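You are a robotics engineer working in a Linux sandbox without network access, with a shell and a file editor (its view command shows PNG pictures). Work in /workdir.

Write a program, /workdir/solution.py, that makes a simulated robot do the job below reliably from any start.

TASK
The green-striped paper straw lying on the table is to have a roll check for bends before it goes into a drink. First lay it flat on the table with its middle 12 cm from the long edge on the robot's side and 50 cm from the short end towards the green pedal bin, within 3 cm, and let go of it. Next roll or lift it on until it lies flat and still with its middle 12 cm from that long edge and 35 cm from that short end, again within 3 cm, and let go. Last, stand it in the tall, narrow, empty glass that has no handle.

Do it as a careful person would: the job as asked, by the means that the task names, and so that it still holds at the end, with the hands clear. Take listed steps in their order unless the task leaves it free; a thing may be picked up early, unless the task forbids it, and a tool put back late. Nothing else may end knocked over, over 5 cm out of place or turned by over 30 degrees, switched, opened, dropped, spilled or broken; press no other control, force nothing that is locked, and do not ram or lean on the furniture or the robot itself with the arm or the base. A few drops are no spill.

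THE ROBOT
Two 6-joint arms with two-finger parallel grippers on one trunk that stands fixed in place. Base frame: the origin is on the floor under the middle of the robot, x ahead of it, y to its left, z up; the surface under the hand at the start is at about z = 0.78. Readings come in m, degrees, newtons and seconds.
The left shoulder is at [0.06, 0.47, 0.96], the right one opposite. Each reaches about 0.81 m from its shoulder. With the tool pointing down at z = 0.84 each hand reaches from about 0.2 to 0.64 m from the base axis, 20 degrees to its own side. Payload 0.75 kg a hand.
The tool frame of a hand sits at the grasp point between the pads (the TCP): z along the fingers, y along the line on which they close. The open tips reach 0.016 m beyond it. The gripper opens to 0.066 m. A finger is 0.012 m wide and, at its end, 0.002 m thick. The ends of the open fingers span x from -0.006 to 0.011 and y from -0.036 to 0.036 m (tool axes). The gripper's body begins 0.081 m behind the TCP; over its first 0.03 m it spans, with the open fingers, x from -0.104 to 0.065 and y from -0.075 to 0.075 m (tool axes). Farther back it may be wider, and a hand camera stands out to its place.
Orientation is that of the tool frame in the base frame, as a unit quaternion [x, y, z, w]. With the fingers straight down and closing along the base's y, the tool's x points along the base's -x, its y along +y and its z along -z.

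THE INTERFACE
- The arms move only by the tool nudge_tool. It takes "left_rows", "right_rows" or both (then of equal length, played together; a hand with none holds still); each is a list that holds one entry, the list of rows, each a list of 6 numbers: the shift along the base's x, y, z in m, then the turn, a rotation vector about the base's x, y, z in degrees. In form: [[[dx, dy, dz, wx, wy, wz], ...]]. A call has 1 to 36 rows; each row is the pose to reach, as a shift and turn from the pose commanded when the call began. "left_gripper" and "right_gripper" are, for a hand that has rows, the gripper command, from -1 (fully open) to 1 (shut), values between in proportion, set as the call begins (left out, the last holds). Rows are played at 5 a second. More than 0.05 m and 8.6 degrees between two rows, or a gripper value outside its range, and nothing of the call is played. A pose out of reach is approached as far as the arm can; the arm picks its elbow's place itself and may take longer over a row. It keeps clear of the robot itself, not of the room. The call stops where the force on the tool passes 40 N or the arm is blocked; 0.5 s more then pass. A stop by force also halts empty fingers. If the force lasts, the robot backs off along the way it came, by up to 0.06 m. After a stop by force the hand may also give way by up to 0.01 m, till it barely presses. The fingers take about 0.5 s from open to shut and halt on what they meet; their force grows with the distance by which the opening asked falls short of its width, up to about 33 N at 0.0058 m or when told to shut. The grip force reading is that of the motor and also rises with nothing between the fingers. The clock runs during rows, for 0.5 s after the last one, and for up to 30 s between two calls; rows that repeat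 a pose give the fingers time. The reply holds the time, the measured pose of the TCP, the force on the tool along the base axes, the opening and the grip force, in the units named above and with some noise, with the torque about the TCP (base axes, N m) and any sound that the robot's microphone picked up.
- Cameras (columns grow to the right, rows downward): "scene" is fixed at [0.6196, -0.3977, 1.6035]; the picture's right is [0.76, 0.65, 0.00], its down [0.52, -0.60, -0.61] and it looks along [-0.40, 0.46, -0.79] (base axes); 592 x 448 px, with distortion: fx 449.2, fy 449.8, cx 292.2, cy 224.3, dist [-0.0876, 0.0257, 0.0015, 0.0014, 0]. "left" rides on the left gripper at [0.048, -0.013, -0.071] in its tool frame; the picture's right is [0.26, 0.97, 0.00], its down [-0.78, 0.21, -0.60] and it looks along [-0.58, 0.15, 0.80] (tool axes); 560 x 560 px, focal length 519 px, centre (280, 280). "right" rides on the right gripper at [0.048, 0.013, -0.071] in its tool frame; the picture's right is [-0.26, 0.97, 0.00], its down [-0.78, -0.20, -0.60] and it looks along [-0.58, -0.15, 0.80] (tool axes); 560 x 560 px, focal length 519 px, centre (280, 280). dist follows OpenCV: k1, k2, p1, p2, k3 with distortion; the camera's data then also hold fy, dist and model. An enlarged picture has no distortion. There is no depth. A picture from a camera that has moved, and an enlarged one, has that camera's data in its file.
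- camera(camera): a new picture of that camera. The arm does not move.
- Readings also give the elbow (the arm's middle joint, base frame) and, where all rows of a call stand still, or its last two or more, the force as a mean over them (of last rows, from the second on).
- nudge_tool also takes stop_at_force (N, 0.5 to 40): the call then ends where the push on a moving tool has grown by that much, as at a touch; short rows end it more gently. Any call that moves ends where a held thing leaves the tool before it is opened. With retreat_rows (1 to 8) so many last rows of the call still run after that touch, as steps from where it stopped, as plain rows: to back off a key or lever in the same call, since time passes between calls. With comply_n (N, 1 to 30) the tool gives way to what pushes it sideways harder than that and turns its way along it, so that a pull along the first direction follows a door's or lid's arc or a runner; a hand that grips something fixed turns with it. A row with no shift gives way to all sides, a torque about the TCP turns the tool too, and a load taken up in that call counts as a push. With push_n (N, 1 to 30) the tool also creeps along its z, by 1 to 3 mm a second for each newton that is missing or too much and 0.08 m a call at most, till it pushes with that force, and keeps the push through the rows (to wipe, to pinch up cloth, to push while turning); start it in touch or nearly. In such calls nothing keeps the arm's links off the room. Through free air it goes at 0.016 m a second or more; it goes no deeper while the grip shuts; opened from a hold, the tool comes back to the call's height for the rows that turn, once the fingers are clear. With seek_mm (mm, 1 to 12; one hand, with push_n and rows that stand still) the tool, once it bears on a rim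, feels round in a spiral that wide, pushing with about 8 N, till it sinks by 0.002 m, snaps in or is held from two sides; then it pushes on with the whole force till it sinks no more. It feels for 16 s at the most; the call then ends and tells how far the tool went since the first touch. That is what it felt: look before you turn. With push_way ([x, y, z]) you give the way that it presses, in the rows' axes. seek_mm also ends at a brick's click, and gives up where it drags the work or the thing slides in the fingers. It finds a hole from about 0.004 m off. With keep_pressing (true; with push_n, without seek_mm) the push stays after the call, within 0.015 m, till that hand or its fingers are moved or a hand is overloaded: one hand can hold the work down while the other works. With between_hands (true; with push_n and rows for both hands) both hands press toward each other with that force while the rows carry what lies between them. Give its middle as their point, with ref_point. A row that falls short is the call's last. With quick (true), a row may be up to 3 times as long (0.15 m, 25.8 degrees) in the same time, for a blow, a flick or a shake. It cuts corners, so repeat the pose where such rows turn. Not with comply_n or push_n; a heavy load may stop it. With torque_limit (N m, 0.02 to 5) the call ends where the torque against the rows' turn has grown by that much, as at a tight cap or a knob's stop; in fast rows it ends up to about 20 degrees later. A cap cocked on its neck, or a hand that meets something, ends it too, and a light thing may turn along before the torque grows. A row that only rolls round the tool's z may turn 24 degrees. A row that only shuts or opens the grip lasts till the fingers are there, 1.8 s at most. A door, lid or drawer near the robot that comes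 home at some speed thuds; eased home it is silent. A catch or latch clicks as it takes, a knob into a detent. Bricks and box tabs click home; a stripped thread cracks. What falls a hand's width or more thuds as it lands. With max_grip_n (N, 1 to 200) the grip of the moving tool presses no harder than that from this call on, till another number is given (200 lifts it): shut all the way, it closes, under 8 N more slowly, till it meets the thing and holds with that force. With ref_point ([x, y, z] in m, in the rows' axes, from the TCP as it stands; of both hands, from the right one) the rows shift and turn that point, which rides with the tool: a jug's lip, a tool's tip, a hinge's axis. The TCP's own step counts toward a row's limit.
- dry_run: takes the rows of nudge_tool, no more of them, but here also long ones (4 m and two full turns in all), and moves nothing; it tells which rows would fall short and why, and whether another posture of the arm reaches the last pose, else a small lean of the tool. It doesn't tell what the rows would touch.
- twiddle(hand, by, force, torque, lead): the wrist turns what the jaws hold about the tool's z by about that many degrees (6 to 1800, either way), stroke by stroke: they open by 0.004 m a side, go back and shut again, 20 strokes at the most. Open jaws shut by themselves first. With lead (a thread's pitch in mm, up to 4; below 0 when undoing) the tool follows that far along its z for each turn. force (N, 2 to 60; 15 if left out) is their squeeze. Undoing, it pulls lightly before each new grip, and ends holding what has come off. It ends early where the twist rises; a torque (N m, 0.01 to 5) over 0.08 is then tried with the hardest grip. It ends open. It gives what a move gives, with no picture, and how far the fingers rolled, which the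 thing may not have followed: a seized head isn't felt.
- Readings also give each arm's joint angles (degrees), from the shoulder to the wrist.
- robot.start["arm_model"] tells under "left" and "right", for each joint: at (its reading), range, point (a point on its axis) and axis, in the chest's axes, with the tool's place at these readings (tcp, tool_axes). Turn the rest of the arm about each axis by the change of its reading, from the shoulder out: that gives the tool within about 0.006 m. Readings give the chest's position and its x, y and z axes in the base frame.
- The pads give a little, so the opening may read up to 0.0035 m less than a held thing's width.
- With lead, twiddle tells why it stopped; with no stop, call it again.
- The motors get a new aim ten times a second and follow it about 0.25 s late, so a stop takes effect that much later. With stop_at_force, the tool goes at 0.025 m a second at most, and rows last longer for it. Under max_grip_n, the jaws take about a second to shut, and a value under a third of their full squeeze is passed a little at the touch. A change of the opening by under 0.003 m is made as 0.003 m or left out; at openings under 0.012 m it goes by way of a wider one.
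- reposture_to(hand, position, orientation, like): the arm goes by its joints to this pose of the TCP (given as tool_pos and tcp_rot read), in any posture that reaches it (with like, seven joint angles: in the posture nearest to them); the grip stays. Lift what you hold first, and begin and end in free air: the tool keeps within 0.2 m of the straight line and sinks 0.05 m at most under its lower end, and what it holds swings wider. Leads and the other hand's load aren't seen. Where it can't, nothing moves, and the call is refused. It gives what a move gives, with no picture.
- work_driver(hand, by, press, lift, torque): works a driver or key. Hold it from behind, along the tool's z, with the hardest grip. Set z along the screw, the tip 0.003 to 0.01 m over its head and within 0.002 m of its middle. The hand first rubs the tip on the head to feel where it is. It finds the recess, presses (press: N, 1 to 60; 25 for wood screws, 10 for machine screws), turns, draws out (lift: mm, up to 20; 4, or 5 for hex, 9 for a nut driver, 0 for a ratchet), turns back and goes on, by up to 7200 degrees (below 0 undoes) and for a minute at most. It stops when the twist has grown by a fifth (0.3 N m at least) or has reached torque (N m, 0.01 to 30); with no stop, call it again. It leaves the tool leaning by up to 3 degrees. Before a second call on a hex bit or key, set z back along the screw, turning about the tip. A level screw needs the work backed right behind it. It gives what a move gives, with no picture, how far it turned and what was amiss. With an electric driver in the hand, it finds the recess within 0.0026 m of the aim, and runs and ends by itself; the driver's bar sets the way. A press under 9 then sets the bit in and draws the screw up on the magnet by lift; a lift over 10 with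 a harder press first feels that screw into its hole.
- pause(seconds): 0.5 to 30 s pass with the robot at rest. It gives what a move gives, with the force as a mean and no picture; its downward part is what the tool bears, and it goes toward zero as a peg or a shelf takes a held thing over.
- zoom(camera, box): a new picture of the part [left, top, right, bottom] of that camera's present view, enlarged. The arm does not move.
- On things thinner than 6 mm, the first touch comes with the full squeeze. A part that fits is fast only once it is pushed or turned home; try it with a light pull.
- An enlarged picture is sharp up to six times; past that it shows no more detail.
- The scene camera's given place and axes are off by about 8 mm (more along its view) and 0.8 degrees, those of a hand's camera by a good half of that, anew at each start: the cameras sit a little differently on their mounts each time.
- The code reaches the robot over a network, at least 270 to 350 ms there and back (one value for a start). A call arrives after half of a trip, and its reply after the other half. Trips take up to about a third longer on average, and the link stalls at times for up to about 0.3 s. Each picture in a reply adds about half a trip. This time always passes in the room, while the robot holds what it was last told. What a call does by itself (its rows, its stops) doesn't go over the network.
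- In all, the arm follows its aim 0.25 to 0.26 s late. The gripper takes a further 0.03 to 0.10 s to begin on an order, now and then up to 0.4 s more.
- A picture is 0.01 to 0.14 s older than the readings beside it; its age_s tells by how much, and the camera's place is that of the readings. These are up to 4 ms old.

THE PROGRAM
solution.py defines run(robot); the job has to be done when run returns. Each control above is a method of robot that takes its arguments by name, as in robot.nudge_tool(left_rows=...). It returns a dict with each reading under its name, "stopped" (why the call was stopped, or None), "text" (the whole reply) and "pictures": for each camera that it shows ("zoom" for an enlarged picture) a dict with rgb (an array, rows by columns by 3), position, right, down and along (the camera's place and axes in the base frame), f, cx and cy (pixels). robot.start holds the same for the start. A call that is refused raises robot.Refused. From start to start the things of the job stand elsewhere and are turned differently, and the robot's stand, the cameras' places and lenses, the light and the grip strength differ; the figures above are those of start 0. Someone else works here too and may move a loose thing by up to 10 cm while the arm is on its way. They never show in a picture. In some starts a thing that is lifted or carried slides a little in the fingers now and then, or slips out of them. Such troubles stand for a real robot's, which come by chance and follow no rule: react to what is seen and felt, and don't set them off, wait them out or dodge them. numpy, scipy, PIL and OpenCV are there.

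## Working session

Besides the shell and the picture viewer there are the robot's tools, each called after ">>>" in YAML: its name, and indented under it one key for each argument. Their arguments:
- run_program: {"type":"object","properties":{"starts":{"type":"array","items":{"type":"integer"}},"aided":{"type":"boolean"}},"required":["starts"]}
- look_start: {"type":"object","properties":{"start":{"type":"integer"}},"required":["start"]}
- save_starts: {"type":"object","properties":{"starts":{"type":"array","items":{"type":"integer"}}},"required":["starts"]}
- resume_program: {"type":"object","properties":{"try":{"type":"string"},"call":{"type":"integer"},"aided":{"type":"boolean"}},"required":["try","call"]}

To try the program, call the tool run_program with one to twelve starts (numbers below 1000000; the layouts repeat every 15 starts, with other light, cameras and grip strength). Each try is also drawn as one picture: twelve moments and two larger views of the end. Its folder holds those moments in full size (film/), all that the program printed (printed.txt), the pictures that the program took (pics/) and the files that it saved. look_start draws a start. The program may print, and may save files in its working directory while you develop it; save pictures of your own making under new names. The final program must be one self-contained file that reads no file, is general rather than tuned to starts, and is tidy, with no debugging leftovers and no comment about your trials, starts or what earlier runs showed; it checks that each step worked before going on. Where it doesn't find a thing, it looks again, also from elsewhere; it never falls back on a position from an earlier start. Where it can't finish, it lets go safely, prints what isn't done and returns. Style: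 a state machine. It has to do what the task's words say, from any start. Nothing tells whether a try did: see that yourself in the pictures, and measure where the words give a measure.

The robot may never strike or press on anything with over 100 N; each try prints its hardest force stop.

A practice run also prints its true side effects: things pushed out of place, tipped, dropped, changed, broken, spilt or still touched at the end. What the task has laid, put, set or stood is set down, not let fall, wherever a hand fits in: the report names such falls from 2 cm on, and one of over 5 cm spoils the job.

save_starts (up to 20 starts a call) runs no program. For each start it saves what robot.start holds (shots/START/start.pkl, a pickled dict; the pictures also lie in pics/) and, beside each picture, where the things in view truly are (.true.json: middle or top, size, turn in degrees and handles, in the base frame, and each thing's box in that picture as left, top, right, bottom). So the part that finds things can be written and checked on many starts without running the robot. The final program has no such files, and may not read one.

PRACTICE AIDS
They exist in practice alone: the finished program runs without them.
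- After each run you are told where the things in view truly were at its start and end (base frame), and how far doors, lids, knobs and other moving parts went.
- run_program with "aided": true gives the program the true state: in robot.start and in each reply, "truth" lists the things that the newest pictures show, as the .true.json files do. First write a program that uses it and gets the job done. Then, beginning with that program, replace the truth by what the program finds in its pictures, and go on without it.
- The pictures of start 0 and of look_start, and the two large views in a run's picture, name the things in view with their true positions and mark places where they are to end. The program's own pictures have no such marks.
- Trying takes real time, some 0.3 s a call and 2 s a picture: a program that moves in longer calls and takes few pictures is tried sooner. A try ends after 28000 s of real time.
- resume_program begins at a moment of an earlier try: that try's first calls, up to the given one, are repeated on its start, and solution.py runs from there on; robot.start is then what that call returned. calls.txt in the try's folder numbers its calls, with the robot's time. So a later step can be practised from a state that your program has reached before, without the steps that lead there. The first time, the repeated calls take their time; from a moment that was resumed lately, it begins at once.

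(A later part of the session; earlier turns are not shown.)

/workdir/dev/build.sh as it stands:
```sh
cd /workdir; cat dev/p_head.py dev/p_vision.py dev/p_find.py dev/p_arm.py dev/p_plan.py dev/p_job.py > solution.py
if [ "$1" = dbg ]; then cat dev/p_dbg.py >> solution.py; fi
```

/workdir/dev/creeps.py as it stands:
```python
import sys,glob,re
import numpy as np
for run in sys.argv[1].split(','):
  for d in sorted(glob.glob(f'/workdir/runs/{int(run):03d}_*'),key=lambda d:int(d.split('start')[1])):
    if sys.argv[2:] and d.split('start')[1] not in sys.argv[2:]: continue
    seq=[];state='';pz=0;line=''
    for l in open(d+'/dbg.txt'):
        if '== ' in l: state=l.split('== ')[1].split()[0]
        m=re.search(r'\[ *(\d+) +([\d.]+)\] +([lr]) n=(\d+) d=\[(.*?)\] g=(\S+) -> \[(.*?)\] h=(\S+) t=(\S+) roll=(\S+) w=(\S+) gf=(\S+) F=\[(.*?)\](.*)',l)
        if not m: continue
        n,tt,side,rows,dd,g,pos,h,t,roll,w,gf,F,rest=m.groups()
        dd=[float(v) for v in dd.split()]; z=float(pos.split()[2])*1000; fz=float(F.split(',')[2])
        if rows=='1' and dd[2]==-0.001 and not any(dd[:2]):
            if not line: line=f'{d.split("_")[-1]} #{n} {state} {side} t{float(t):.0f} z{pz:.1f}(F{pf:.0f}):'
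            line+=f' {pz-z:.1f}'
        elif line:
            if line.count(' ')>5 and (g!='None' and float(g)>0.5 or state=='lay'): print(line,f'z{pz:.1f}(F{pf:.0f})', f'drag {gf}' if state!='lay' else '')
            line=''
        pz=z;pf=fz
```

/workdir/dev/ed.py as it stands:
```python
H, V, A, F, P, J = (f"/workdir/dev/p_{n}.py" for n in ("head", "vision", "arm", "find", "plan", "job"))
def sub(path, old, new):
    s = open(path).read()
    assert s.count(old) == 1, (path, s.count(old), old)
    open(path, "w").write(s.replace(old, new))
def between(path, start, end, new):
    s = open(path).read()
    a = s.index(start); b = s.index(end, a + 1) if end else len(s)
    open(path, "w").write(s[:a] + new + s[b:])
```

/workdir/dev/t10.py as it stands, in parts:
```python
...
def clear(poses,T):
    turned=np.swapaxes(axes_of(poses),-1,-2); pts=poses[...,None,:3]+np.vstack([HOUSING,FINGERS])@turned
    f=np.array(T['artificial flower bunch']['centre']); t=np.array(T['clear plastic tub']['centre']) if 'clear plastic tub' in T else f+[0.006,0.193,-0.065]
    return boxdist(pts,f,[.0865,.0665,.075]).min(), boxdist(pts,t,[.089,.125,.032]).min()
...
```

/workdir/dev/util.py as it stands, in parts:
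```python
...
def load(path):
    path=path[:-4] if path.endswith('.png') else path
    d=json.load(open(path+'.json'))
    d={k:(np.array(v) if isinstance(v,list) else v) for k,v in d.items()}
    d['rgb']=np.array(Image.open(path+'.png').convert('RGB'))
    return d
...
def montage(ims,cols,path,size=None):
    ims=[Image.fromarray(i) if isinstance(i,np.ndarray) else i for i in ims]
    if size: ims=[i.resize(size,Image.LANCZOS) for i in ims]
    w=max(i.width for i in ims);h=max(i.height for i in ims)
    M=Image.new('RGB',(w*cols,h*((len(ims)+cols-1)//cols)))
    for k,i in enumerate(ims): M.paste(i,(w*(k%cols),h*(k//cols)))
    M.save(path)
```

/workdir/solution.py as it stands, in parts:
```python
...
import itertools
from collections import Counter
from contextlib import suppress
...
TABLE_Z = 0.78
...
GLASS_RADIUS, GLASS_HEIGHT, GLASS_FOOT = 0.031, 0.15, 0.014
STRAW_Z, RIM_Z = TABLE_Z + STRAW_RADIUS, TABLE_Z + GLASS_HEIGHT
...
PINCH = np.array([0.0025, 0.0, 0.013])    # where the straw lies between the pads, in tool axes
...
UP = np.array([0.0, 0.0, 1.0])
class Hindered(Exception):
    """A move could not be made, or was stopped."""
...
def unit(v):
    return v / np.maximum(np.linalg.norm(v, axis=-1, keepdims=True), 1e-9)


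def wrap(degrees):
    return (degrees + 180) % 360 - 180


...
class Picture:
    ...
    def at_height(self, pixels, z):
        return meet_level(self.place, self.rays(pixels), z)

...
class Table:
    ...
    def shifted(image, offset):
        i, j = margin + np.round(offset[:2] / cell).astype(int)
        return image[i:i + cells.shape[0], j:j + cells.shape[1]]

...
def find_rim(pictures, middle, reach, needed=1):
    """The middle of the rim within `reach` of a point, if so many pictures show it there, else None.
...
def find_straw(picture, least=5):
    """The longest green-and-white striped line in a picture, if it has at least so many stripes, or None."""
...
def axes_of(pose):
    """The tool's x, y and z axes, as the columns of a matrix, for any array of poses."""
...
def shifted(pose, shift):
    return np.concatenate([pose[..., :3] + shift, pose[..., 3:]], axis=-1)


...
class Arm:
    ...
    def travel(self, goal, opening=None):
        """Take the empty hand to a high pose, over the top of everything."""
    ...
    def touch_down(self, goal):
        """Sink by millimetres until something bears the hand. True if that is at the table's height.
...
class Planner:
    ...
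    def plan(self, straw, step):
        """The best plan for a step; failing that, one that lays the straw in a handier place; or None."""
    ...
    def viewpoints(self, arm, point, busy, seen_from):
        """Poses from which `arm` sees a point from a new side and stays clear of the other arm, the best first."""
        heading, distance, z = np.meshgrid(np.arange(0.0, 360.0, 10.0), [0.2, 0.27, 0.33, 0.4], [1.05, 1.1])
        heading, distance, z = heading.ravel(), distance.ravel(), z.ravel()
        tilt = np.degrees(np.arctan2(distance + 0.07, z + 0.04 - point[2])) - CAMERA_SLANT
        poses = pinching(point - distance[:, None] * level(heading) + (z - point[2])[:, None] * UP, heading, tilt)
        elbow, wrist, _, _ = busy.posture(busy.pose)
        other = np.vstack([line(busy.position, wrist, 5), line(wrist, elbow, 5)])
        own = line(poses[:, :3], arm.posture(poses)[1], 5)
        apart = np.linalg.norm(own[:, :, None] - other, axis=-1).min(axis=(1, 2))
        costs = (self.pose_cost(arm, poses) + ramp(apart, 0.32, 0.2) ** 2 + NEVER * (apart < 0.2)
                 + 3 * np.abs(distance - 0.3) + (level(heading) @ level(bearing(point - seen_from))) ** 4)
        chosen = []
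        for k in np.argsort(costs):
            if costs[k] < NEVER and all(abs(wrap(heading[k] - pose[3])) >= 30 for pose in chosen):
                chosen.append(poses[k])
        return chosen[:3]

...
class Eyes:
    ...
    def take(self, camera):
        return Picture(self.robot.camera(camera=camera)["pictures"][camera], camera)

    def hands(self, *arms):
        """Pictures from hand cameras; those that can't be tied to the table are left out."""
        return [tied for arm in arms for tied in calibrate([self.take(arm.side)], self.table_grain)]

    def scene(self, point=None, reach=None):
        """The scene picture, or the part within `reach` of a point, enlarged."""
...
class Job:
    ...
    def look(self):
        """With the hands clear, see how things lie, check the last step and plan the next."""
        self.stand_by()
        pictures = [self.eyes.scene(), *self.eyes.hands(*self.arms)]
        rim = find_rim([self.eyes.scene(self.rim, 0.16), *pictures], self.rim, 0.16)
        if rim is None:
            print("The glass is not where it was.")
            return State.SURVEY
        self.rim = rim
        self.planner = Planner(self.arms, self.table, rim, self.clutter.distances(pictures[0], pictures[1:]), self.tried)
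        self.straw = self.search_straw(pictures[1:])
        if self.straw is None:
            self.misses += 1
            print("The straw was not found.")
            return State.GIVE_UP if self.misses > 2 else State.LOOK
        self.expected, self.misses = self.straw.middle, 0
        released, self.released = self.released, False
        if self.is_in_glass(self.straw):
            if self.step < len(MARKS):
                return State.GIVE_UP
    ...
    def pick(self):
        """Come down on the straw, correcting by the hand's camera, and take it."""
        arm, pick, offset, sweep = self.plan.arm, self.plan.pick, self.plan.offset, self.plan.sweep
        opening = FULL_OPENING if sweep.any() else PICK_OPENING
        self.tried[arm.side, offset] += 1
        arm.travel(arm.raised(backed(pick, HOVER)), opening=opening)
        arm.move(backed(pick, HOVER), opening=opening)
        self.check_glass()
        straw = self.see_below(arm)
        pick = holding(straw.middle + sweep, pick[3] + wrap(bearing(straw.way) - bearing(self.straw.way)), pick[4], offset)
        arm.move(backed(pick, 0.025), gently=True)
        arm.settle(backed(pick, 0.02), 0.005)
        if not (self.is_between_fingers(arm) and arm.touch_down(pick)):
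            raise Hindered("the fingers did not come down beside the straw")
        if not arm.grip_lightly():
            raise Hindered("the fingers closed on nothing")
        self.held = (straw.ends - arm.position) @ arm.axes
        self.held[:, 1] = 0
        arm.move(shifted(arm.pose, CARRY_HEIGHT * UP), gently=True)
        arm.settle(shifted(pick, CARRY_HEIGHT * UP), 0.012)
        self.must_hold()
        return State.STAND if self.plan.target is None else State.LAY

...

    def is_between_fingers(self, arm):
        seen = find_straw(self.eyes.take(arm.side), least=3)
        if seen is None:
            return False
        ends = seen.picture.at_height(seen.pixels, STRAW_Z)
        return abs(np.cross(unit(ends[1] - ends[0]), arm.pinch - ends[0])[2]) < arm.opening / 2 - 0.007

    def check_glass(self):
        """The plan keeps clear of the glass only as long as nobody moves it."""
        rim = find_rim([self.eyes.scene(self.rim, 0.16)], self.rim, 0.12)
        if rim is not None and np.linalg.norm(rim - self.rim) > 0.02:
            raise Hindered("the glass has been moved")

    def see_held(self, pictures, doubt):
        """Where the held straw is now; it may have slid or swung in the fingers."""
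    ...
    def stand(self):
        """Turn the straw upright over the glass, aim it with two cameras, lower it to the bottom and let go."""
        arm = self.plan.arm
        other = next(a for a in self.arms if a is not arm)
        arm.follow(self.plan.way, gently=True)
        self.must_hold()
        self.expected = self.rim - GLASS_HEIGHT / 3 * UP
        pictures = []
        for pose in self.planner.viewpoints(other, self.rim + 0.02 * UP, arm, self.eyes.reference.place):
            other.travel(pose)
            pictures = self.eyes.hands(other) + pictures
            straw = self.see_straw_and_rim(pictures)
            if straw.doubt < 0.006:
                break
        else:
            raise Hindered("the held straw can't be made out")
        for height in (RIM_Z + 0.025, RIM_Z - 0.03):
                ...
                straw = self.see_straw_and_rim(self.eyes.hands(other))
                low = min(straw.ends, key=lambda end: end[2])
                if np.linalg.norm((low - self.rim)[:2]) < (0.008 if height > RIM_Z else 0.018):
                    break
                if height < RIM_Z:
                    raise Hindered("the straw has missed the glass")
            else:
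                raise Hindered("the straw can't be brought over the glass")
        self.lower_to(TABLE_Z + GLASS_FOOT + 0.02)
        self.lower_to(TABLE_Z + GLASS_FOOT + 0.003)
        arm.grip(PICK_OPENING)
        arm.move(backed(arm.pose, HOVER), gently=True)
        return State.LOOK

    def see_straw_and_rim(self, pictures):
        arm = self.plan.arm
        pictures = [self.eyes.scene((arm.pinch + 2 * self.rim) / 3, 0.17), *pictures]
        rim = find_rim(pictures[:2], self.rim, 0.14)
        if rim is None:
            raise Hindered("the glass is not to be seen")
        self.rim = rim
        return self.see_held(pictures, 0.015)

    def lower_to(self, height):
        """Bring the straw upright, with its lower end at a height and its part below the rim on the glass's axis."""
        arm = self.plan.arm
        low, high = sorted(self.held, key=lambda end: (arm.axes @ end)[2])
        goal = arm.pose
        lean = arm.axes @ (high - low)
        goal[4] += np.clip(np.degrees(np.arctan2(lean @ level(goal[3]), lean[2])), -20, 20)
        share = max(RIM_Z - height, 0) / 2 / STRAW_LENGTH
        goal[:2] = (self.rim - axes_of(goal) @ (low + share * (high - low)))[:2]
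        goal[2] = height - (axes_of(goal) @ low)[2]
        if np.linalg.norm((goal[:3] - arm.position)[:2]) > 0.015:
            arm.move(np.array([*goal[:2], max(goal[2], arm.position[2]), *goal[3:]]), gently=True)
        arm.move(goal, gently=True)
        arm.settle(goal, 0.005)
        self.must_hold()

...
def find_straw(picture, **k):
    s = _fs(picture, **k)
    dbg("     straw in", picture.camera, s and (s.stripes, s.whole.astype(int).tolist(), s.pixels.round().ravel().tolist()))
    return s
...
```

```bash
cd /workdir; cp solution.py dev/solution_025_dbg.py; python dev/summ.py 25; python dev/creeps.py 25 29 25 10 | cut -c1-200; for s in 0 6 10 14 25 29; do echo == $s; grep -m3 "TRUTH straw" runs/025_start$s/dbg.txt; done; sed -n '/== pick/,/== recover/p' runs/025_start29/dbg.txt | head -30 | cut -c1-200
```

```text
s0 L0: SUR0 LOO15 l/0.072/0/sw PIC20 LAY53 (true 11.7,50.0 z0.783 age5) LOO83 "lies 12.1, 49.8" l/-0.06/-20 PIC90 LAY119 (true 11.1,34.4 z0.783 age3) LOO142 "lies 11.5, 33.9" r/-0.072/0 PIC150 STA180 LOO204 "stands in the glass."
s6 L6: SUR0 LOO15 l/-0.03/-20/sw PIC20 LAY61 (true 11.4,50.7 z0.783 age5) LOO82 "lies 11.7, 50.0" r/0.072/10 PIC90 LAY116 (true 12.0,35.9 z0.783 age1) LOO154 "lies 12.3, 35.4" r/-0.072/-10 PIC160 STA191 LOO208 "stands in the glass."
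s10 L10: SUR0 LOO15 l/-0.03/20/sw PIC23 LAY72 (true 11.9,50.1 z0.783 age1) LOO100 "lies 12.2, 49.4" l/0.072/20 PIC111 LAY147 (true 11.7,35.0 z0.783 age1) LOO175 "lies 12.0, 34.5" r/-0.072/0 PIC183 STA224 LOO240 "stands in the glass."
s14 L14: SUR0 LOO15 l/0.072/0/sw PIC20 LAY63 (true 11.5,50.4 z0.783 age5) LOO83 "lies 12.0, 49.9" l/0.072/20 PIC90 LAY131 (true 11.8,34.9 z0.783 age1) LOO151 "lies 12.2, 34.7" r/-0.072/-10 PIC159 STA194 LOO209 "stands in the glass."
s25 L10: SUR0 LOO15 l/-0.072/30/sw PIC23 LAY79 (true 11.9,50.8 z0.783 age1) LOO105 "lies 12.4, 50.3" l/0.072/20 PIC113 LAY160 (true 11.6,35.0 z0.783 age1) LOO185 "lies 12.0, 34.7" r/-0.072/0 PIC193 STA228 LOO247 "stands in the glass."
s29 L14: SUR0 LOO16 l/-0.072/-10/sw PIC20 "PICK: the fingers did not come down beside the straw" REC28 LOO33 l/0.072/10/sw PIC41 LAY97 (true 11.3,50.4 z0.783 age3) LOO119 "lies 11.9, 50.3" l/0.072/20 PIC126 LAY183 (true 11.6,34.6 z0.783 age2) LOO203 "lies 12.1, 34.6" r/-0.072/-10 PIC211 STA251 "STAND: the glass is not to be seen" REC255 LOO274 r/-0.072/0 PIC283 STA321 LOO338 "stands in the glass."
start10 #31 pick l t20 z805.0(F2): 0.4 0.3 0.9 0.1 0.7 1.7 0.3 0.3 0.4 1.6 0.0 1.2 0.1 0.2 0.0 z796.8(F11) drag 0.0
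start10 #80 lay l t20 z804.6(F4): 0.8 0.7 0.1 2.0 0.8 0.8 -0.3 0.1 1.2 0.5 0.2 0.3 0.3 0.2 1.4 0.0 0.0 0.1 z795.4(F12) 
start10 #120 pick l t20 z806.1(F6): 1.5 0.8 0.2 0.2 1.8 0.4 0.5 0.9 1.0 0.9 0.6 0.1 0.0 0.0 z797.2(F12) drag 0.0
start10 #154 lay l t21 z808.5(F5): 0.2 1.2 1.1 0.5 1.1 1.3 0.4 0.7 0.5 0.5 1.1 0.8 1.2 0.7 0.8 0.0 0.1 -0.1 0.1 z796.3(F12) 
start10 #192 pick r t-0 z806.6(F5): 1.9 0.7 0.3 2.0 0.7 0.3 1.1 2.0 1.0 0.1 0.0 0.1 z796.4(F13) drag 1.8
start25 #31 pick l t30 z804.4(F2): 0.0 0.7 0.2 1.0 0.2 1.4 1.0 2.9 0.1 0.0 -0.1 0.2 0.2 0.0 z796.6(F9) drag 1.7
start25 #87 lay l t30 z802.3(F4): 2.0 0.0 1.3 1.1 1.1 0.4 0.0 0.2 0.7 0.1 0.5 0.1 0.9 0.1 0.0 0.0 z793.8(F10) 
start25 #121 pick l t20 z802.8(F4): 0.2 0.0 0.2 1.6 1.2 0.2 1.0 0.2 1.1 0.6 0.1 0.1 0.1 z796.2(F10) drag 0.0
start25 #167 lay l t20 z805.7(F4): 0.2 1.3 -0.3 1.6 0.1 1.3 0.8 1.0 0.7 1.3 0.9 0.5 -0.3 0.2 0.0 0.0 z796.4(F8) 
start25 #201 pick r t0 z806.2(F5): 1.5 0.5 0.9 0.8 1.2 1.3 0.4 1.9 0.7 0.4 0.0 0.1 0.0 z796.5(F12) drag 1.2
start29 #50 pick l t10 z802.7(F5): 0.8 1.0 1.3 0.1 0.2 0.5 0.1 0.1 0.0 z798.6(F11) drag 0.6
start29 #106 lay l t9 z803.3(F5): 1.2 -0.1 0.9 0.5 0.8 1.4 0.1 0.3 0.3 0.0 0.0 z797.9(F11) 
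start29 #134 pick l t20 z803.1(F4): 1.7 -0.1 0.6 1.6 0.1 0.0 0.0 z799.2(F12) drag 0.1
start29 #190 lay l t20 z804.8(F3): -0.3 1.0 0.8 1.2 1.0 1.0 0.5 0.0 0.1 -0.2 0.1 z799.6(F8) 
start29 #219 pick r t-10 z805.1(F6): 2.2 1.4 0.2 1.2 1.3 0.5 0.9 0.0 0.0 0.0 z797.4(F11) drag 7.2
start29 #291 pick r t0 z804.7(F7): 0.7 2.6 1.3 0.7 1.5 1.0 0.6 0.0 0.0 0.0 z796.3(F11) drag 4.8
== 0
[  0    0.0]    TRUTH straw [0.44, 0.128, 0.783] -90.0 0 [0.78, 0.786]
[ 40   65.9]    TRUTH straw [0.432, 0.129, 0.783] -94.0 23 [0.779, 0.787]
[ 43   69.6]    TRUTH straw [0.43, 0.129, 0.783] -95.0 23 [0.779, 0.787]
== 6
[  0    0.0]    TRUTH straw [0.516, 0.046, 0.783] -90.0 0 [0.78, 0.786]
[ 43   71.2]    TRUTH straw [0.493, 0.044, 0.783] -81.0 68 [0.779, 0.787]
[ 44   72.3]    TRUTH straw [0.493, 0.044, 0.783] -81.0 67 [0.779, 0.787]
== 10
[  0    0.0]    TRUTH straw [0.492, 0.026, 0.783] -90.0 0 [0.78, 0.786]
[ 46   72.8]    TRUTH straw [0.476, 0.026, 0.783] -95.0 113 [0.779, 0.787]
[ 49   76.4]    TRUTH straw [0.477, 0.026, 0.783] -94.0 113 [0.779, 0.787]
== 14
[  0    0.0]    TRUTH straw [0.485, 0.132, 0.783] -90.0 0 [0.78, 0.786]
[ 39   65.0]    TRUTH straw [0.475, 0.132, 0.783] -85.0 23 [0.779, 0.787]
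[ 42   68.6]    TRUTH straw [0.474, 0.132, 0.783] -84.0 23 [0.779, 0.787]
== 25
[  0    0.0]    TRUTH straw [0.492, 0.026, 0.783] -90.0 0 [0.78, 0.786]
[ 45   78.3]    TRUTH straw [0.484, 0.026, 0.783] -95.0 23 [0.779, 0.787]
[ 48   82.1]    TRUTH straw [0.485, 0.026, 0.783] -94.0 23 [0.779, 0.787]
== 29
[  0    0.0]    TRUTH straw [0.485, 0.132, 0.783] -90.0 0 [0.78, 0.786]
[ 59   95.6]    TRUTH straw [0.473, 0.132, 0.783] -84.0 23 [0.779, 0.787]
[ 62   99.4]    TRUTH straw [0.47, 0.131, 0.783] -84.0 23 [0.779, 0.787]
[ 20   31.4] == pick step 0
[ 21   47.5]   l n=22 d=[  0.168  -0.236  -0.058  -6.813  26.704 147.791] g=-1.0 -> [0.4555 0.222  1.0289] h=-270.0 t=-8.4 roll=2.1 w=0.066 gf=0.1 F=[-16.6, 9.2, -5.9]  
[ 22   49.4]   l n=5 d=[ 0.007 -0.004 -0.165 -1.556 -2.118  0.389] g=-1.0 -> [0.4651 0.2149 0.8694] h=-269.4 t=-10.2 roll=-0.8 w=0.066 gf=0.0 F=[3.1, -0.2, 5.5]  
[ 23   49.4]    zoom {'camera': 'scene', 'box': [166, 218, 399, 394]}
[ 24   49.4]    camera {'camera': 'left'}
[ 24   49.4]      straw in left (5, [0, 1], [212.0, -20.0, 185.0, 161.0])
[ 24   49.4]      lying mid [0.4833 0.1309 0.7831] way [ 0.0083 -1.      0.0005] misfit 0.0001 doubt 0.0089
[ 25   52.0]   l n=3 d=[-0.002 -0.003 -0.049  0.224  0.766 -0.079] g=None -> [0.4617 0.2126 0.8215] h=-269.2 t=-10.2 roll=-0.1 w=0.066 gf=0.0 F=[3.2, 0.2, 3.9]  
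[ 26   53.1]   l n=1 d=[ 0.001 -0.002 -0.006  0.227  0.092 -0.346] g=None -> [0.4588 0.2138 0.8125] h=-269.5 t=-9.7 roll=0.7 w=0.066 gf=0.0 F=[-9.9, 5.5, 4.3]  
[ 27   54.1]   l n=1 d=[ 0.004 -0.003  0.003 -0.261 -0.696 -0.033] g=None -> [0.4612 0.2115 0.8135] h=-269.9 t=-9.7 roll=0.0 w=0.066 gf=0.0 F=[-13.9, 7.6, 3.1]  
[ 28   54.1]    camera {'camera': 'left'}
[ 28   54.1]      straw in left (5, [0, 1], [162.0, -14.0, 136.0, 246.0])
[ 28   54.1] PRINT PICK: the fingers did not come down beside the straw
[ 28   54.1] == recover step 0
[ 41   73.6] == pick step 0
[ 42   77.2]   l n=9 d=[  0.173  -0.237  -0.052  -0.175  -0.545 -29.426] g=-1.0 -> [0.4605 0.2177 1.0259] h=-89.2 t=10.1 roll=0.7 w=0.0656 gf=0.1 F=[-16.0, 8.9, -7.8]  
[ 43   79.0]   l n=5 d=[ 0.002 -0.004 -0.161  0.057  0.744 -0.496] g=-1.0 -> [0.4624 0.2104 0.8701] h=-90.0 t=10.5 roll=0.2 w=0.0656 gf=0.0 F=[2.4, -1.0, 6.4]  
[ 44   79.0]    zoom {'camera': 'scene', 'box': [166, 218, 399, 394]}
[ 45   79.0]    camera {'camera': 'left'}
[ 45   79.0]      straw in left (21, [0, 1], [388.0, -6.0, 251.0, 387.0])
[ 45   79.0]      lying mid [0.4829 0.1258 0.783 ] way [ 0.0055 -1.      0.0002] misfit 0.0003 doubt 0.0054
[ 46   81.8]   l n=3 d=[ 0.    -0.009 -0.049  0.469  0.244  0.294] g=None -> [0.4637 0.2016 0.8214] h=-89.7 t=10.0 roll=0.2 w=0.0656 gf=0.1 F=[3.2, -1.2, 5.5]  
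[ 47   82.8]   l n=1 d=[-0.001 -0.001 -0.005 -0.015  0.214 -0.03 ] g=None -> [0.4625 0.2015 0.8156] h=-89.7 t=9.9 roll=0.1 w=0.0656 gf=0.1 F=[2.4, -1.8, 5.1]  
[ 48   82.8]    camera {'camera': 'left'}
[ 48   82.8]      straw in left (22, [0, 1], [449.0, 23.0, 238.0, 490.0])
[ 49   84.5]   l n=1 d=[ 0.    -0.004 -0.01  -0.103  0.14   0.058] g=None -> [0.4598 0.2001 0.8027] h=-89.5 t=9.9 roll=-0.9 w=0.0656 gf=0.1 F=[-6.5, 5.2, 4.6]  
[ 50   85.5]   l n=1 d=[ 0.     0.    -0.001  0.     0.     0.   ] g=None -> [0.4593 0.1994 0.8019] h=-89.5 t=9.9 roll=-0.9 w=0.0656 gf=0.0 F=[-8.8, 7.1, 4.0]  
[ 51   86.6]   l n=1 d=[ 0.     0.    -0.001  0.     0.     0.   ] g=None -> [0.4592 0.1986 0.8009] h=-89.7 t=9.9 roll=-0.8 w=0.0656 gf=0.0 F=[-8.9, 4.9, 5.6]  
[ 52   87.6]   l n=1 d=[ 0.     0.    -0.001  0.     0.     0.   ] g=None -> [0.4595 0.1986 0.7996] h=-89.7 t=10.0 roll=-0.8 w=0.0656 gf=0.0 F=[-6.9, 4.1, 4.7]  
[ 53   88.7]   l n=1 d=[ 0.     0.    -0.001  0.     0.     0.   ] g=None -> [0.4596 0.1985 0.7995] h=-89.7 t=10.0 roll=-0.8 w=0.0656 gf=0.0 F=[-7.9, 3.9, 5.2]  
```

```bash
cd /workdir; cat dev/grips3.py | head -30; awk -F'[][]' '{n=$2+0} n>=57 && n<=97' runs/025_start29/dbg.txt | grep -v TRUTH | sed -E 's/h=.*roll=[^ ]* //; s/ +/ /g' | cut -c1-150; sed -n '/== stand/,/== recover/p' runs/025_start29/dbg.txt | head -12 | cut -c1-220; ls runs/025_start29/pics | tr '\n' ' '
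```

```text
import sys,glob,re
N=int(sys.argv[2]) if len(sys.argv)>2 else 4
only=[int(v) for v in sys.argv[3:]]
for d in sorted(glob.glob(f'/workdir/runs/{int(sys.argv[1]):03d}_*'),key=lambda d:int(d.split('start')[1])):
    if only and int(d.split('start')[1]) not in only: continue
    print(d.split('/')[-1]); line=None;pz=None;k=0;pt=0
    for l in list(open(d+'/dbg.txt'))+['== ']:
        if '== ' in l:
            if line and k<N: print('  ',line[:400]); k+=1
            line='' if '== pick' in l else None; gripped=0
        if line is None: continue
        m=re.search(r'\[ *(\d+) +([\d.]+)\] +([lr]) n=(\d+) d=\[(.*?)\] g=(\S+) -> \[(.*?)\] h=(\S+) t=(\S+) roll=(\S+) w=(\S+) gf=(\S+) F=\[(.*?)\](.*)',l)
        if not m: continue
        n,tt,side,rows,dd,g,pos,h,t,roll,w,gf,F,rest=m.groups()
        dd=[float(v) for v in dd.split()]; z=float(pos.split()[2]); dt=float(tt)-pt; pt=float(tt)
        if g!='None' and not any(dd):
            if not gripped: line+=f'#{n}{side} t{float(t):.0f} z{z*1000:.1f} '
            gripped=1; a=(1-float(g))*33
            if a<12.9: line+=f'>{float(w)*1000:.1f}'+(f'@{gf}' if float(gf)>0.3 else '')+(f'({dt:.1f}s)' if dt>1.75 else '')
            else: line+=f' {float(w)*1000:.1f}'+(f'@{gf}' if float(gf)>0.5 else '')
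            line+=('!' if rest.strip() else '')
        elif gripped: line+=f' {(z-pz)*1000:+.1f}'+(f'[{float(w)*1000:.1f}@{gf}]' if dd[2]>0.005 else '')+('!' if rest.strip() else '')
        pz=z
[ 57 92.9] l n=1 d=[ 0. 0. -0.001 0. 0. 0. ] g=None -> [0.4606 0.1981 0.7986] w=0.065 gf=0.0 F=[-2.8, 2.7, 10.0] 
[ 58 94.0] l n=1 d=[ 0. 0. -0.001 0. 0. 0. ] g=None -> [0.4608 0.1981 0.7986] w=0.0648 gf=0.0 F=[-3.1, 3.0, 11.4] 
[ 59 95.6] l n=2 d=[0. 0. 0. 0. 0. 0.] g=0.6060606060606061 -> [0.4633 0.1973 0.7982] w=0.0136 gf=0.6 F=[-6.7, 5.2, 5.5] 
[ 60 96.6] l n=1 d=[0. 0. 0.003 0. 0. 0. ] g=None -> [0.463 0.1973 0.7982] w=0.0138 gf=1.7 F=[-4.2, 2.8, 3.3] 
[ 61 97.9] l n=2 d=[0. 0. 0. 0. 0. 0.] g=0.6060606060606061 -> [0.4625 0.1977 0.7982] w=0.0136 gf=1.3 F=[-3.1, 3.4, 2.8] 
[ 62 99.4] l n=2 d=[0. 0. 0. 0. 0. 0.] g=0.7616161616161616 -> [0.4629 0.1977 0.7979] w=0.0074 gf=1.2 F=[12.5, -6.3, 6.4] 
[ 63 100.4] l n=1 d=[0. 0. 0.003 0. 0. 0. ] g=None -> [0.4628 0.1977 0.798 ] w=0.0076 gf=1.2 F=[6.8, -2.9, 1.4] 
[ 64 102.5] l n=2 d=[0. 0. 0. 0. 0. 0.] g=0.6060606060606061 -> [0.4621 0.198 0.7982] w=0.013 gf=0.1 F=[-6.5, 2.9, -0.9] 
[ 65 103.8] l n=2 d=[0. 0. 0. 0. 0. 0.] g=0.7373737373737375 -> [0.4633 0.1973 0.7983] w=0.008 gf=0.1 F=[6.3, -4.4, 1.3] 
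[ 66 105.7] l n=2 d=[0. 0. 0. 0. 0. 0.] g=0.6060606060606061 -> [0.4633 0.1978 0.7982] w=0.0128 gf=0.0 F=[0.5, -0.6, 0.0] 
[ 67 107.2] l n=2 d=[0. 0. 0. 0. 0. 0.] g=0.7494949494949494 -> [0.4627 0.1981 0.7987] w=0.0078 gf=0.1 F=[-10.8, 6.1, -0.5] 
[ 68 108.7] l n=2 d=[0. 0. 0. 0. 0. 0.] g=0.6060606060606061 -> [0.4638 0.1973 0.7986] w=0.0128 gf=0.1 F=[6.6, -3.0, 0.7] 
[ 69 109.9] l n=2 d=[0. 0. 0. 0. 0. 0.] g=0.7494949494949494 -> [0.4633 0.1974 0.7985] w=0.0076 gf=0.0 F=[-5.4, 2.8, -0.9] 
[ 70 111.6] l n=2 d=[0. 0. 0. 0. 0. 0.] g=0.6060606060606061 -> [0.4631 0.198 0.7986] w=0.0126 gf=0.0 F=[1.5, -0.4, -0.3] 
[ 71 113.1] l n=2 d=[0. 0. 0. 0. 0. 0.] g=0.7616161616161616 -> [0.4631 0.1972 0.7986] w=0.0072 gf=0.0 F=[-2.5, 2.4, 1.1] 
[ 72 114.5] l n=2 d=[0. 0. 0. 0. 0. 0.] g=0.6060606060606061 -> [0.4636 0.1976 0.7985] w=0.0132 gf=0.1 F=[3.9, -2.0, 1.6] 
[ 73 116.0] l n=2 d=[0. 0. 0. 0. 0. 0.] g=0.7858585858585858 -> [0.4639 0.1984 0.7986] w=0.0068 gf=0.0 F=[0.7, 0.3, -0.3] 
[ 74 117.4] l n=2 d=[0. 0. 0. 0. 0. 0.] g=0.6060606060606061 -> [0.4632 0.1974 0.7987] w=0.0126 gf=0.0 F=[1.6, -0.3, 0.1] 
[ 75 118.8] l n=2 d=[0. 0. 0. 0. 0. 0.] g=0.8222222222222222 -> [0.4634 0.1979 0.7986] w=0.0056 gf=0.4 F=[0.5, -0.6, -0.9] 
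[ 76 120.3] l n=2 d=[0. 0. 0. 0. 0. 0.] g=0.6060606060606061 -> [0.4627 0.1981 0.7986] w=0.0124 gf=0.1 F=[-4.9, 2.2, -0.8] 
[ 77 121.7] l n=2 d=[0. 0. 0. 0. 0. 0.] g=0.8343434343434344 -> [0.4639 0.1972 0.7989] w=0.0054 gf=0.7 F=[-3.8, 1.2, -0.8] 
[ 78 123.1] l n=2 d=[0. 0. 0. 0. 0. 0.] g=0.6060606060606061 -> [0.4635 0.1972 0.7989] w=0.0134 gf=0.1 F=[-5.3, 2.7, 1.2] 
[ 79 124.5] l n=2 d=[0. 0. 0. 0. 0. 0.] g=0.8343434343434344 -> [0.4635 0.1973 0.7989] w=0.0054 gf=0.8 F=[1.7, -1.2, 0.7] 
[ 80 125.9] l n=2 d=[0. 0. 0. 0. 0. 0.] g=0.6060606060606061 -> [0.4637 0.1977 0.7988] w=0.0134 gf=0.0 F=[1.0, -0.2, 1.3] 
[ 81 127.4] l n=2 d=[0. 0. 0. 0. 0. 0.] g=0.8343434343434344 -> [0.4635 0.1964 0.7992] w=0.0054 gf=1.5 F=[4.5, -3.1, 0.0] 
[ 82 128.7] l n=2 d=[0. 0. 0. 0. 0. 0.] g=0.6060606060606061 -> [0.464 0.1968 0.799 ] w=0.0134 gf=0.0 F=[8.1, -3.6, 1.3] 
[ 83 130.2] l n=2 d=[0. 0. 0. 0. 0. 0.] g=0.8343434343434344 -> [0.4638 0.1971 0.7986] w=0.0054 gf=1.6 F=[5.9, -3.4, 0.6] 
[ 84 131.9] l n=2 d=[0. 0. 0. 0. 0. 0.] g=0.6060606060606061 -> [0.464 0.1976 0.7985] w=0.0134 gf=0.1 F=[0.0, -0.1, -0.1] 
[ 85 133.3] l n=2 d=[0. 0. 0. 0. 0. 0.] g=0.8343434343434344 -> [0.4632 0.1979 0.7988] w=0.0054 gf=1.5 F=[-4.7, 3.9, -1.0] 
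[ 86 134.6] l n=2 d=[0. 0. 0. 0. 0. 0.] g=0.6060606060606061 -> [0.4645 0.1971 0.799 ] w=0.0134 gf=0.1 F=[6.2, -3.8, 1.3] 
[ 87 135.9] l n=2 d=[0. 0. 0. 0. 0. 0.] g=0.8343434343434344 -> [0.4638 0.1971 0.7986] w=0.0054 gf=1.1 F=[-7.6, 3.9, 0.4] 
[ 88 137.4] l n=2 d=[0. 0. 0. 0. 0. 0.] g=0.6060606060606061 -> [0.464 0.1975 0.7985] w=0.0134 gf=0.0 F=[1.2, -0.9, 1.8] 
[ 89 138.8] l n=2 d=[0. 0. 0. 0. 0. 0.] g=0.8343434343434344 -> [0.4639 0.1972 0.7985] w=0.0054 gf=1.5 F=[1.0, 0.6, 0.1] 
[ 90 140.3] l n=2 d=[0. 0. 0. 0. 0. 0.] g=0.6060606060606061 -> [0.4641 0.1976 0.7984] w=0.0134 gf=0.1 F=[1.7, -0.3, 1.7] 
[ 91 141.7] l n=2 d=[0. 0. 0. 0. 0. 0.] g=0.8343434343434344 -> [0.4639 0.1969 0.7985] w=0.0054 gf=1.2 F=[0.5, -0.6, 0.3] 
[ 92 143.1] l n=2 d=[0. 0. 0. 0. 0. 0.] g=0.6060606060606061 -> [0.4641 0.1974 0.7984] w=0.0134 gf=0.1 F=[1.4, -1.2, 0.1] 
[ 93 144.8] l n=2 d=[0. 0. 0. 0. 0. 0.] g=0.8343434343434344 -> [0.4643 0.197 0.7984] w=0.0054 gf=1.4 F=[5.8, -3.7, 0.9] 
[ 94 147.1] l n=2 d=[0. 0. 0. 0. 0. 0.] g=0.6060606060606061 -> [0.4644 0.1975 0.7984] w=0.0134 gf=0.1 F=[1.9, 1.0, 0.3] 
[ 95 148.6] l n=2 d=[0. 0. 0. 0. 0. 0.] g=0.8343434343434344 -> [0.4636 0.1978 0.7987] w=0.0054 gf=1.5 F=[-5.4, 3.8, -0.2] 
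[ 96 149.8] l n=2 d=[ 0. 0. 0.03 0. 0.176 -0. ] g=None -> [0.4547 0.2014 0.8085] w=0.0054 gf=1.0 F=[-1.0, 1.5, -9.7] 
[ 97 151.0] l n=2 d=[ 0.008 -0.004 0.018 -1.151 -2.87 0.078] g=None -> [0.4609 0.1984 0.8266] w=0.0054 gf=1.1 F=[1.2, 0.4, -7.9] 
[ 97 151.0] == lay step 0
[251  347.2] == stand step 2
[252  354.6]   r n=32 d=[  0.053  -0.148   0.325  71.948  54.325 -11.546] g=None -> [ 0.3799 -0.2012  1.1656] h=-243.4 t=80.4 roll=1.4 w=0.0052 gf=2.4 F=[12.7, 4.8, 3.8]  
[252  354.6]    TRUTH straw [0.37, -0.189, 1.084] -148.0 89 [0.985, 1.183]
[253  358.7]   l n=16 d=[ -0.219  -0.484  -0.023 -17.291 -17.477  29.454] g=None -> [ 0.0723 -0.03    1.0586] h=-29.8 t=34.4 roll=2.1 w=0.066 gf=0.1 F=[4.0, 18.1, -6.9]  
[253  358.7]    TRUTH straw [0.369, -0.189, 1.083] -150.0 89 [0.985, 1.182]
[254  358.7]    camera {'camera': 'left'}
[255  358.7]    zoom {'camera': 'scene', 'box': [149, 181, 421, 387]}
[255  358.7] PRINT STAND: the glass is not to be seen
[255  358.7] == recover step 2
[321  451.5] == stand step 2
[322  458.8]   r n=32 d=[ 0.061 -0.143  0.324 73.518 52.65  -9.774] g=None -> [ 0.3762 -0.1996  1.1692] h=-243.1 t=90.2 roll=0.9 w=0.0052 gf=2.7 F=[6.0, 2.9, 5.1]  
[322  458.8]    TRUTH straw [0.367, -0.187, 1.091] -148.0 89 [0.992, 1.19]
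000_left.json 000_left.png 000_right.json 000_right.png 000_scene.json 000_scene.png 006_left.json 006_left.png 009_left.json 009_left.png 012_right.json 012_right.png 015_right.json 015_right.png 018_right.json 018_right.png 021_scene.json 021_scene.png 022_scene.json 022_scene.png 023_left.json 023_left.png 024_right.json 024_right.png 025_zoom.json 025_zoom.png 029_zoom.json 029_zoom.png 030_left.json 030_left.png 035_left.json 035_left.png 046_scene.json 046_scene.png 047_left.json 047_left.png 048_right.json 048_right.png 049_zoom.json 049_zoom.png 050_zoom.json 050_zoom.png 055_zoom.json 055_zoom.png 056_left.json 056_left.png 060_left.json 060_left.png 120_zoom.json 120_zoom.png 122_zoom.json 122_zoom.png 123_right.json 123_right.png 147_scene.json 147_scene.png 148_left.json 148_left.png 149_right.json 149_right.png 150_zoom.json 150_zoom.png 154_zoom.json 154_zoom.png 155_left.json 155_left.png 158_left.json 158_left.png 215_zoom.json 215_zoom.png 218_zoom.json 218_zoom.png 219_right.json 219_right.png 239_scene.json 239_scene.png 240_left.json 240_left.png 241_right.json 241_right.png 242_zoom.json 242_zoom.png 243_zoom.json 243_zoom.png 247_zoom.json 247_zoom.png 248_right.json 248_right.png 250_right.json 250_right.png 291_left.json 291_left.png 292_zoom.json 292_zoom.png 317_scene.json 317_scene.png 318_left.json 318_left.png 319_right.json 319_right.png 320_zoom.json 320_zoom.png 321_zoom.json 321_zoom.png 325_zoom.json 325_zoom.png 326_right.json 326_right.png 328_right.json 328_right.png 365_left.json 365_left.png 366_zoom.json 366_zoom.png 369_left.json 369_left.png 370_zoom.json 370_zoom.png 372_left.json 372_left.png 373_zoom.json 373_zoom.png 375_left.json 375_left.png 376_zoom.json 376_zoom.png 384_scene.json 384_scene.png 385_left.json 385_left.png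 386_right.json 386_right.png 387_zoom.json 387_zoom.png 388_zoom.json 388_zoom.png 
```

```bash
cd /workdir/dev; python - <<'E'
from util import *
d='/workdir/runs/025_start29/pics/'
montage([load(d+n)['rgb'] for n in ('291_left','292_zoom','365_left','366_zoom')],2,'/tmp/m.png',(520,460))
E
```

```text
(no output)
```

View /tmp/m.png

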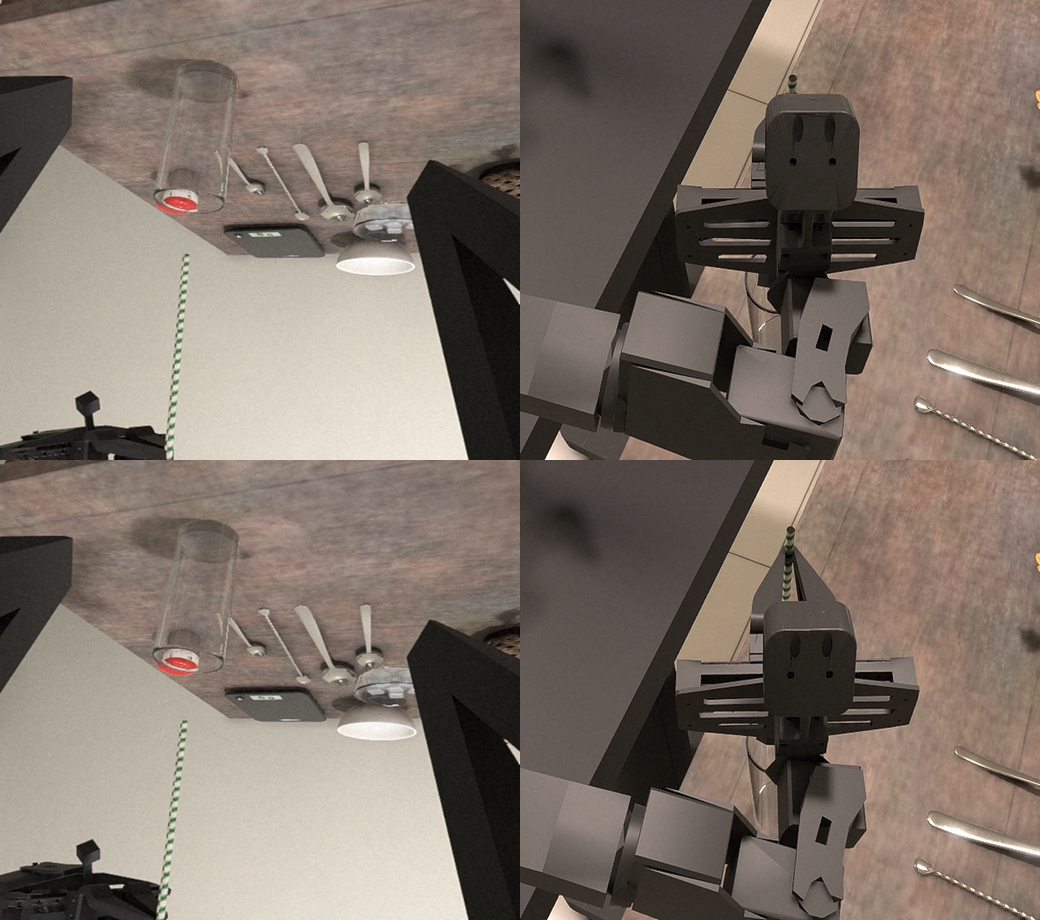

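```bash
cd /workdir; awk -F'[][]' '{n=$2+0} n>=322 && n<=338' runs/025_start29/dbg.txt | sed -E 's/ +/ /g; s/ w=.*//' | cut -c1-210
```

```text
[322 458.8] r n=32 d=[ 0.061 -0.143 0.324 73.518 52.65 -9.774] g=None -> [ 0.3762 -0.1996 1.1692] h=-243.1 t=90.2 roll=0.9
[322 458.8] TRUTH straw [0.367, -0.187, 1.091] -148.0 89 [0.992, 1.19]
[323 462.7] l n=15 d=[ -0.211 -0.479 -0.02 -16.653 -17.925 29.426] g=None -> [ 0.0778 -0.0279 1.0606] h=-30.0 t=33.9 roll=1.1
[323 462.7] TRUTH straw [0.367, -0.187, 1.091] -157.0 89 [0.992, 1.19]
[324 462.7] camera {'camera': 'left'}
[325 462.7] zoom {'camera': 'scene', 'box': [148, 180, 421, 386]}
[325 462.7] TRUTH straw [0.367, -0.187, 1.091] -157.0 89 [0.992, 1.189]
[325 462.7] straw in scene (8, [1, 1], [307.0, 75.0, 301.0, 137.0])
[325 462.7] straw in left (20, [1, 0], [199.0, 317.0, 172.0, 571.0])
[325 462.7] -- see_held mid [ 0.3664 -0.1902 1.0908] way [-0.0536 -0.0081 -0.9985] misfit 0.0007 doubt 0.0070 rim [ 0.3633 -0.1988 0.93 ] held [-0.0199 -0.0003 0.0112 0.177 0.0068 0.0138] cpu 0.1
[326 467.1] l n=11 d=[ 0.345 0.158 0.002 -1.235 0.658 -70.014] g=None -> [0.4203 0.1295 1.0618] h=-99.6 t=35.0 roll=-1.6
[326 467.1] TRUTH straw [0.367, -0.187, 1.09] -158.0 89 [0.992, 1.189]
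[327 467.1] camera {'camera': 'left'}
[328 467.1] zoom {'camera': 'scene', 'box': [148, 179, 420, 385]}
[328 467.1] straw in scene (8, [1, 1], [308.0, 75.0, 302.0, 141.0])
[328 467.1] straw in left (20, [0, 1], [172.0, 553.0, 213.0, 311.0])
[328 467.1] straw in left (20, [1, 0], [199.0, 317.0, 172.0, 571.0])
[328 467.1] -- see_held mid [ 0.3668 -0.1904 1.0906] way [-0.0478 -0.0127 -0.9988] misfit 0.0006 doubt 0.0023 rim [ 0.3633 -0.1998 0.93 ] held [-0.0198 -0.0002 0.0115 0.1771 0.0063 0.0128] cpu 0.1
[329 469.8] r n=3 d=[-0.002 -0.008 -0.037 -0.124 -1.062 0.005] g=None -> [ 0.3736 -0.2082 1.1366] h=-243.4 t=90.2 roll=-0.3
[329 469.8] TRUTH straw [0.367, -0.196, 1.057] -132.0 89 [0.959, 1.156]
[330 469.8] camera {'camera': 'left'}
[330 469.8] TRUTH straw [0.366, -0.196, 1.057] -133.0 89 [0.958, 1.155]
[331 469.8] zoom {'camera': 'scene', 'box': [148, 185, 417, 389]}
[331 469.8] TRUTH straw [0.366, -0.196, 1.057] -134.0 89 [0.958, 1.155]
[331 469.8] straw in scene (9, [1, 1], [302.0, 104.0, 300.0, 176.0])
[331 469.8] straw in left (23, [0, 1], [173.0, 540.0, 226.0, 274.0])
[331 469.8] -- see_held mid [ 0.3666 -0.1985 1.0577] way [-0.0188 -0.0001 -0.9998] misfit 0.0008 doubt 0.0073 rim [ 0.3633 -0.1998 0.93 ] held [-0.0195 0.0002 0.0111 0.1774 0.0047 0.012 ] cpu 0.1
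[332 472.8] r n=4 d=[-0.001 0. -0.059 -0.585 0.092 -0.001] g=None -> [ 0.3712 -0.2094 1.0797] h=-242.9 t=90.1 roll=-0.3
[332 472.8] TRUTH straw [0.364, -0.197, 0.999] -118.0 88 [0.9, 1.097]
[333 472.8] camera {'camera': 'left'}
[333 472.8] TRUTH straw [0.364, -0.197, 0.998] -119.0 88 [0.9, 1.097]
[334 472.8] zoom {'camera': 'scene', 'box': [151, 193, 414, 392]}
[334 472.8] TRUTH straw [0.364, -0.197, 0.998] -119.0 88 [0.899, 1.097]
[334 472.8] straw in scene (12, [1, 1], [299.0, 141.0, 297.0, 220.0])
[334 472.8] straw in left (22, [1, 1], [188.0, 449.0, 237.0, 213.0])
[334 472.8] -- see_held mid [ 0.364 -0.2011 0.999 ] way [-0.0171 -0.0191 -0.9997] misfit 0.0001 doubt 0.0057 rim [ 0.3643 -0.1998 0.93 ] held [-0.0177 0.0002 0.0116 0.1792 0.006 0.0094] cpu 0.1
[335 475.9] r n=5 d=[ 0.002 0.001 -0.087 0.328 0.526 0.001] g=None -> [ 0.3735 -0.2092 0.9912] h=-242.9 t=90.1 roll=0.1
[335 475.9] TRUTH straw [0.366, -0.198, 0.908] -115.0 88 [0.81, 1.007]
[336 477.0] r n=1 d=[-0. 0.001 -0.015 0.477 0.149 -0. ] g=None -> [ 0.3738 -0.2083 0.9766] h=-242.9 t=90.7 roll=0.1
[336 477.0] TRUTH straw [0.365, -0.197, 0.893] -126.0 88 [0.795, 0.992]
[337 478.5] r n=2 d=[0. 0. 0. 0. 0. 0.] g=-0.33333333333333326 -> [ 0.3734 -0.2085 0.975 ] h=-242.9 t=90.8 roll=0.3
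[337 478.5] TRUTH straw [0.371, -0.181, 0.891] -114.0 79 [0.794, 0.988]
[338 480.1] r n=4 d=[ 0.032 -0.062 -0.001 0.13 -0.254 0. ] g=None -> [ 0.4026 -0.268 0.9721] h=-243.5 t=90.9 roll=0.4
[338 480.1] == look step 2
```

```bash
cd /workdir/dev; cat > /tmp/e3.py <<'E'
import sys; sys.path.insert(0,'/workdir/dev')
from ed import *
sub(J,'''        if not (self.is_between_fingers(arm) and arm.touch_down(pick)):
            raise Hindered("the fingers did not come down beside the straw")
''','''        pick = self.astride_straw(arm, pick)
        if not arm.touch_down(pick):
            raise Hindered("the fingers did not come down on the table")
''')
between(J,"    def is_between_fingers(self, arm):","    def check_glass",'''    def astride_straw(self, arm, pick):
        """The pick, shifted if a last picture shows the straw close to where a finger will come down."""
        seen = find_straw(self.eyes.take(arm.side), least=3)
        if seen is None:
            raise Hindered("the straw is not to be seen between the fingers")
        ends = seen.picture.at_height(seen.pixels, STRAW_Z)
        across = unit(np.cross(ends[1] - ends[0], UP))
        aside = (ends[0] - pick[:3] - axes_of(pick) @ PINCH) @ across
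        room = arm.opening / 2 - 0.01
        if abs(aside) > room + 0.01:
            raise Hindered("the straw is no longer between the fingers")
        return shifted(pick, (aside - np.clip(aside, -room, room)) * across)

''')
between(J,"        pictures = []\n        for pose in self.planner.viewpoints(other","        self.lower_to(TABLE_Z + GLASS_FOOT + 0.02)",'''        views = self.planner.viewpoints(other, self.rim + 0.02 * UP, arm, self.eyes.reference.place)
        self.see_straw_and_rim(other, views, 0.006)
        for height in (RIM_Z + 0.025, RIM_Z - 0.03):
            for _ in range(4):
                self.lower_to(height)
                low = min(self.see_straw_and_rim(other, views, 0.009).ends, key=lambda end: end[2])
                if np.linalg.norm((low - self.rim)[:2]) < (0.008 if height > RIM_Z else 0.018):
                    break
                if height < RIM_Z:
                    raise Hindered("the straw has missed the glass")
            else:
                raise Hindered("the straw can't be brought over the glass")
''')
between(J,"    def see_straw_and_rim(self, pictures):","    def lower_to(",'''    def see_straw_and_rim(self, other, views, doubt):
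        """Look with the scene camera and with the other hand, from one view after another, until both are clear."""
        pictures = [self.eyes.scene((self.plan.arm.pinch + 2 * self.rim) / 3, 0.17)]
        for pose in sorted(views, key=lambda view: np.linalg.norm(view[:3] - other.position)) if doubt > 0.006 else views:
            other.travel(pose)
            pictures += self.eyes.hands(other)
            rim, straw = find_rim(pictures, self.rim, 0.14), self.see_held(pictures, 0.015)
            if rim is not None and straw.doubt < doubt:
                self.rim = rim
                return straw
        raise Hindered("the held straw and the glass can't be made out")

''')
sub(J,'''        for pose in sorted(views, key=lambda view: np.linalg.norm(view[:3] - other.position)) if doubt > 0.006 else views:
            other.travel(pose)
''','''        for _ in range(len(views)):
            other.travel(views[0])
''')
sub(J,'''                self.rim = rim
                return straw
''','''                self.rim = rim
                return straw
            views.rotate(-1)
''')
sub(J,"views = self.planner.viewpoints(other, self.rim + 0.02 * UP, arm, self.eyes.reference.place)","views = deque(self.planner.viewpoints(other, self.rim + 0.02 * UP, arm, self.eyes.reference.place))")
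sub(H,"from collections import Counter","from collections import Counter, deque")
sub(P,"all(abs(wrap(heading[k] - pose[3])) >= 30 for pose in chosen)","all(30 <= abs(wrap(heading[k] - pose[3])) <= 100 for pose in chosen)")
E
python /tmp/e3.py; cd ..; sh dev/build.sh dbg; python -m pyflakes solution.py 2>/dev/null | head
```

```text
(no output)
```

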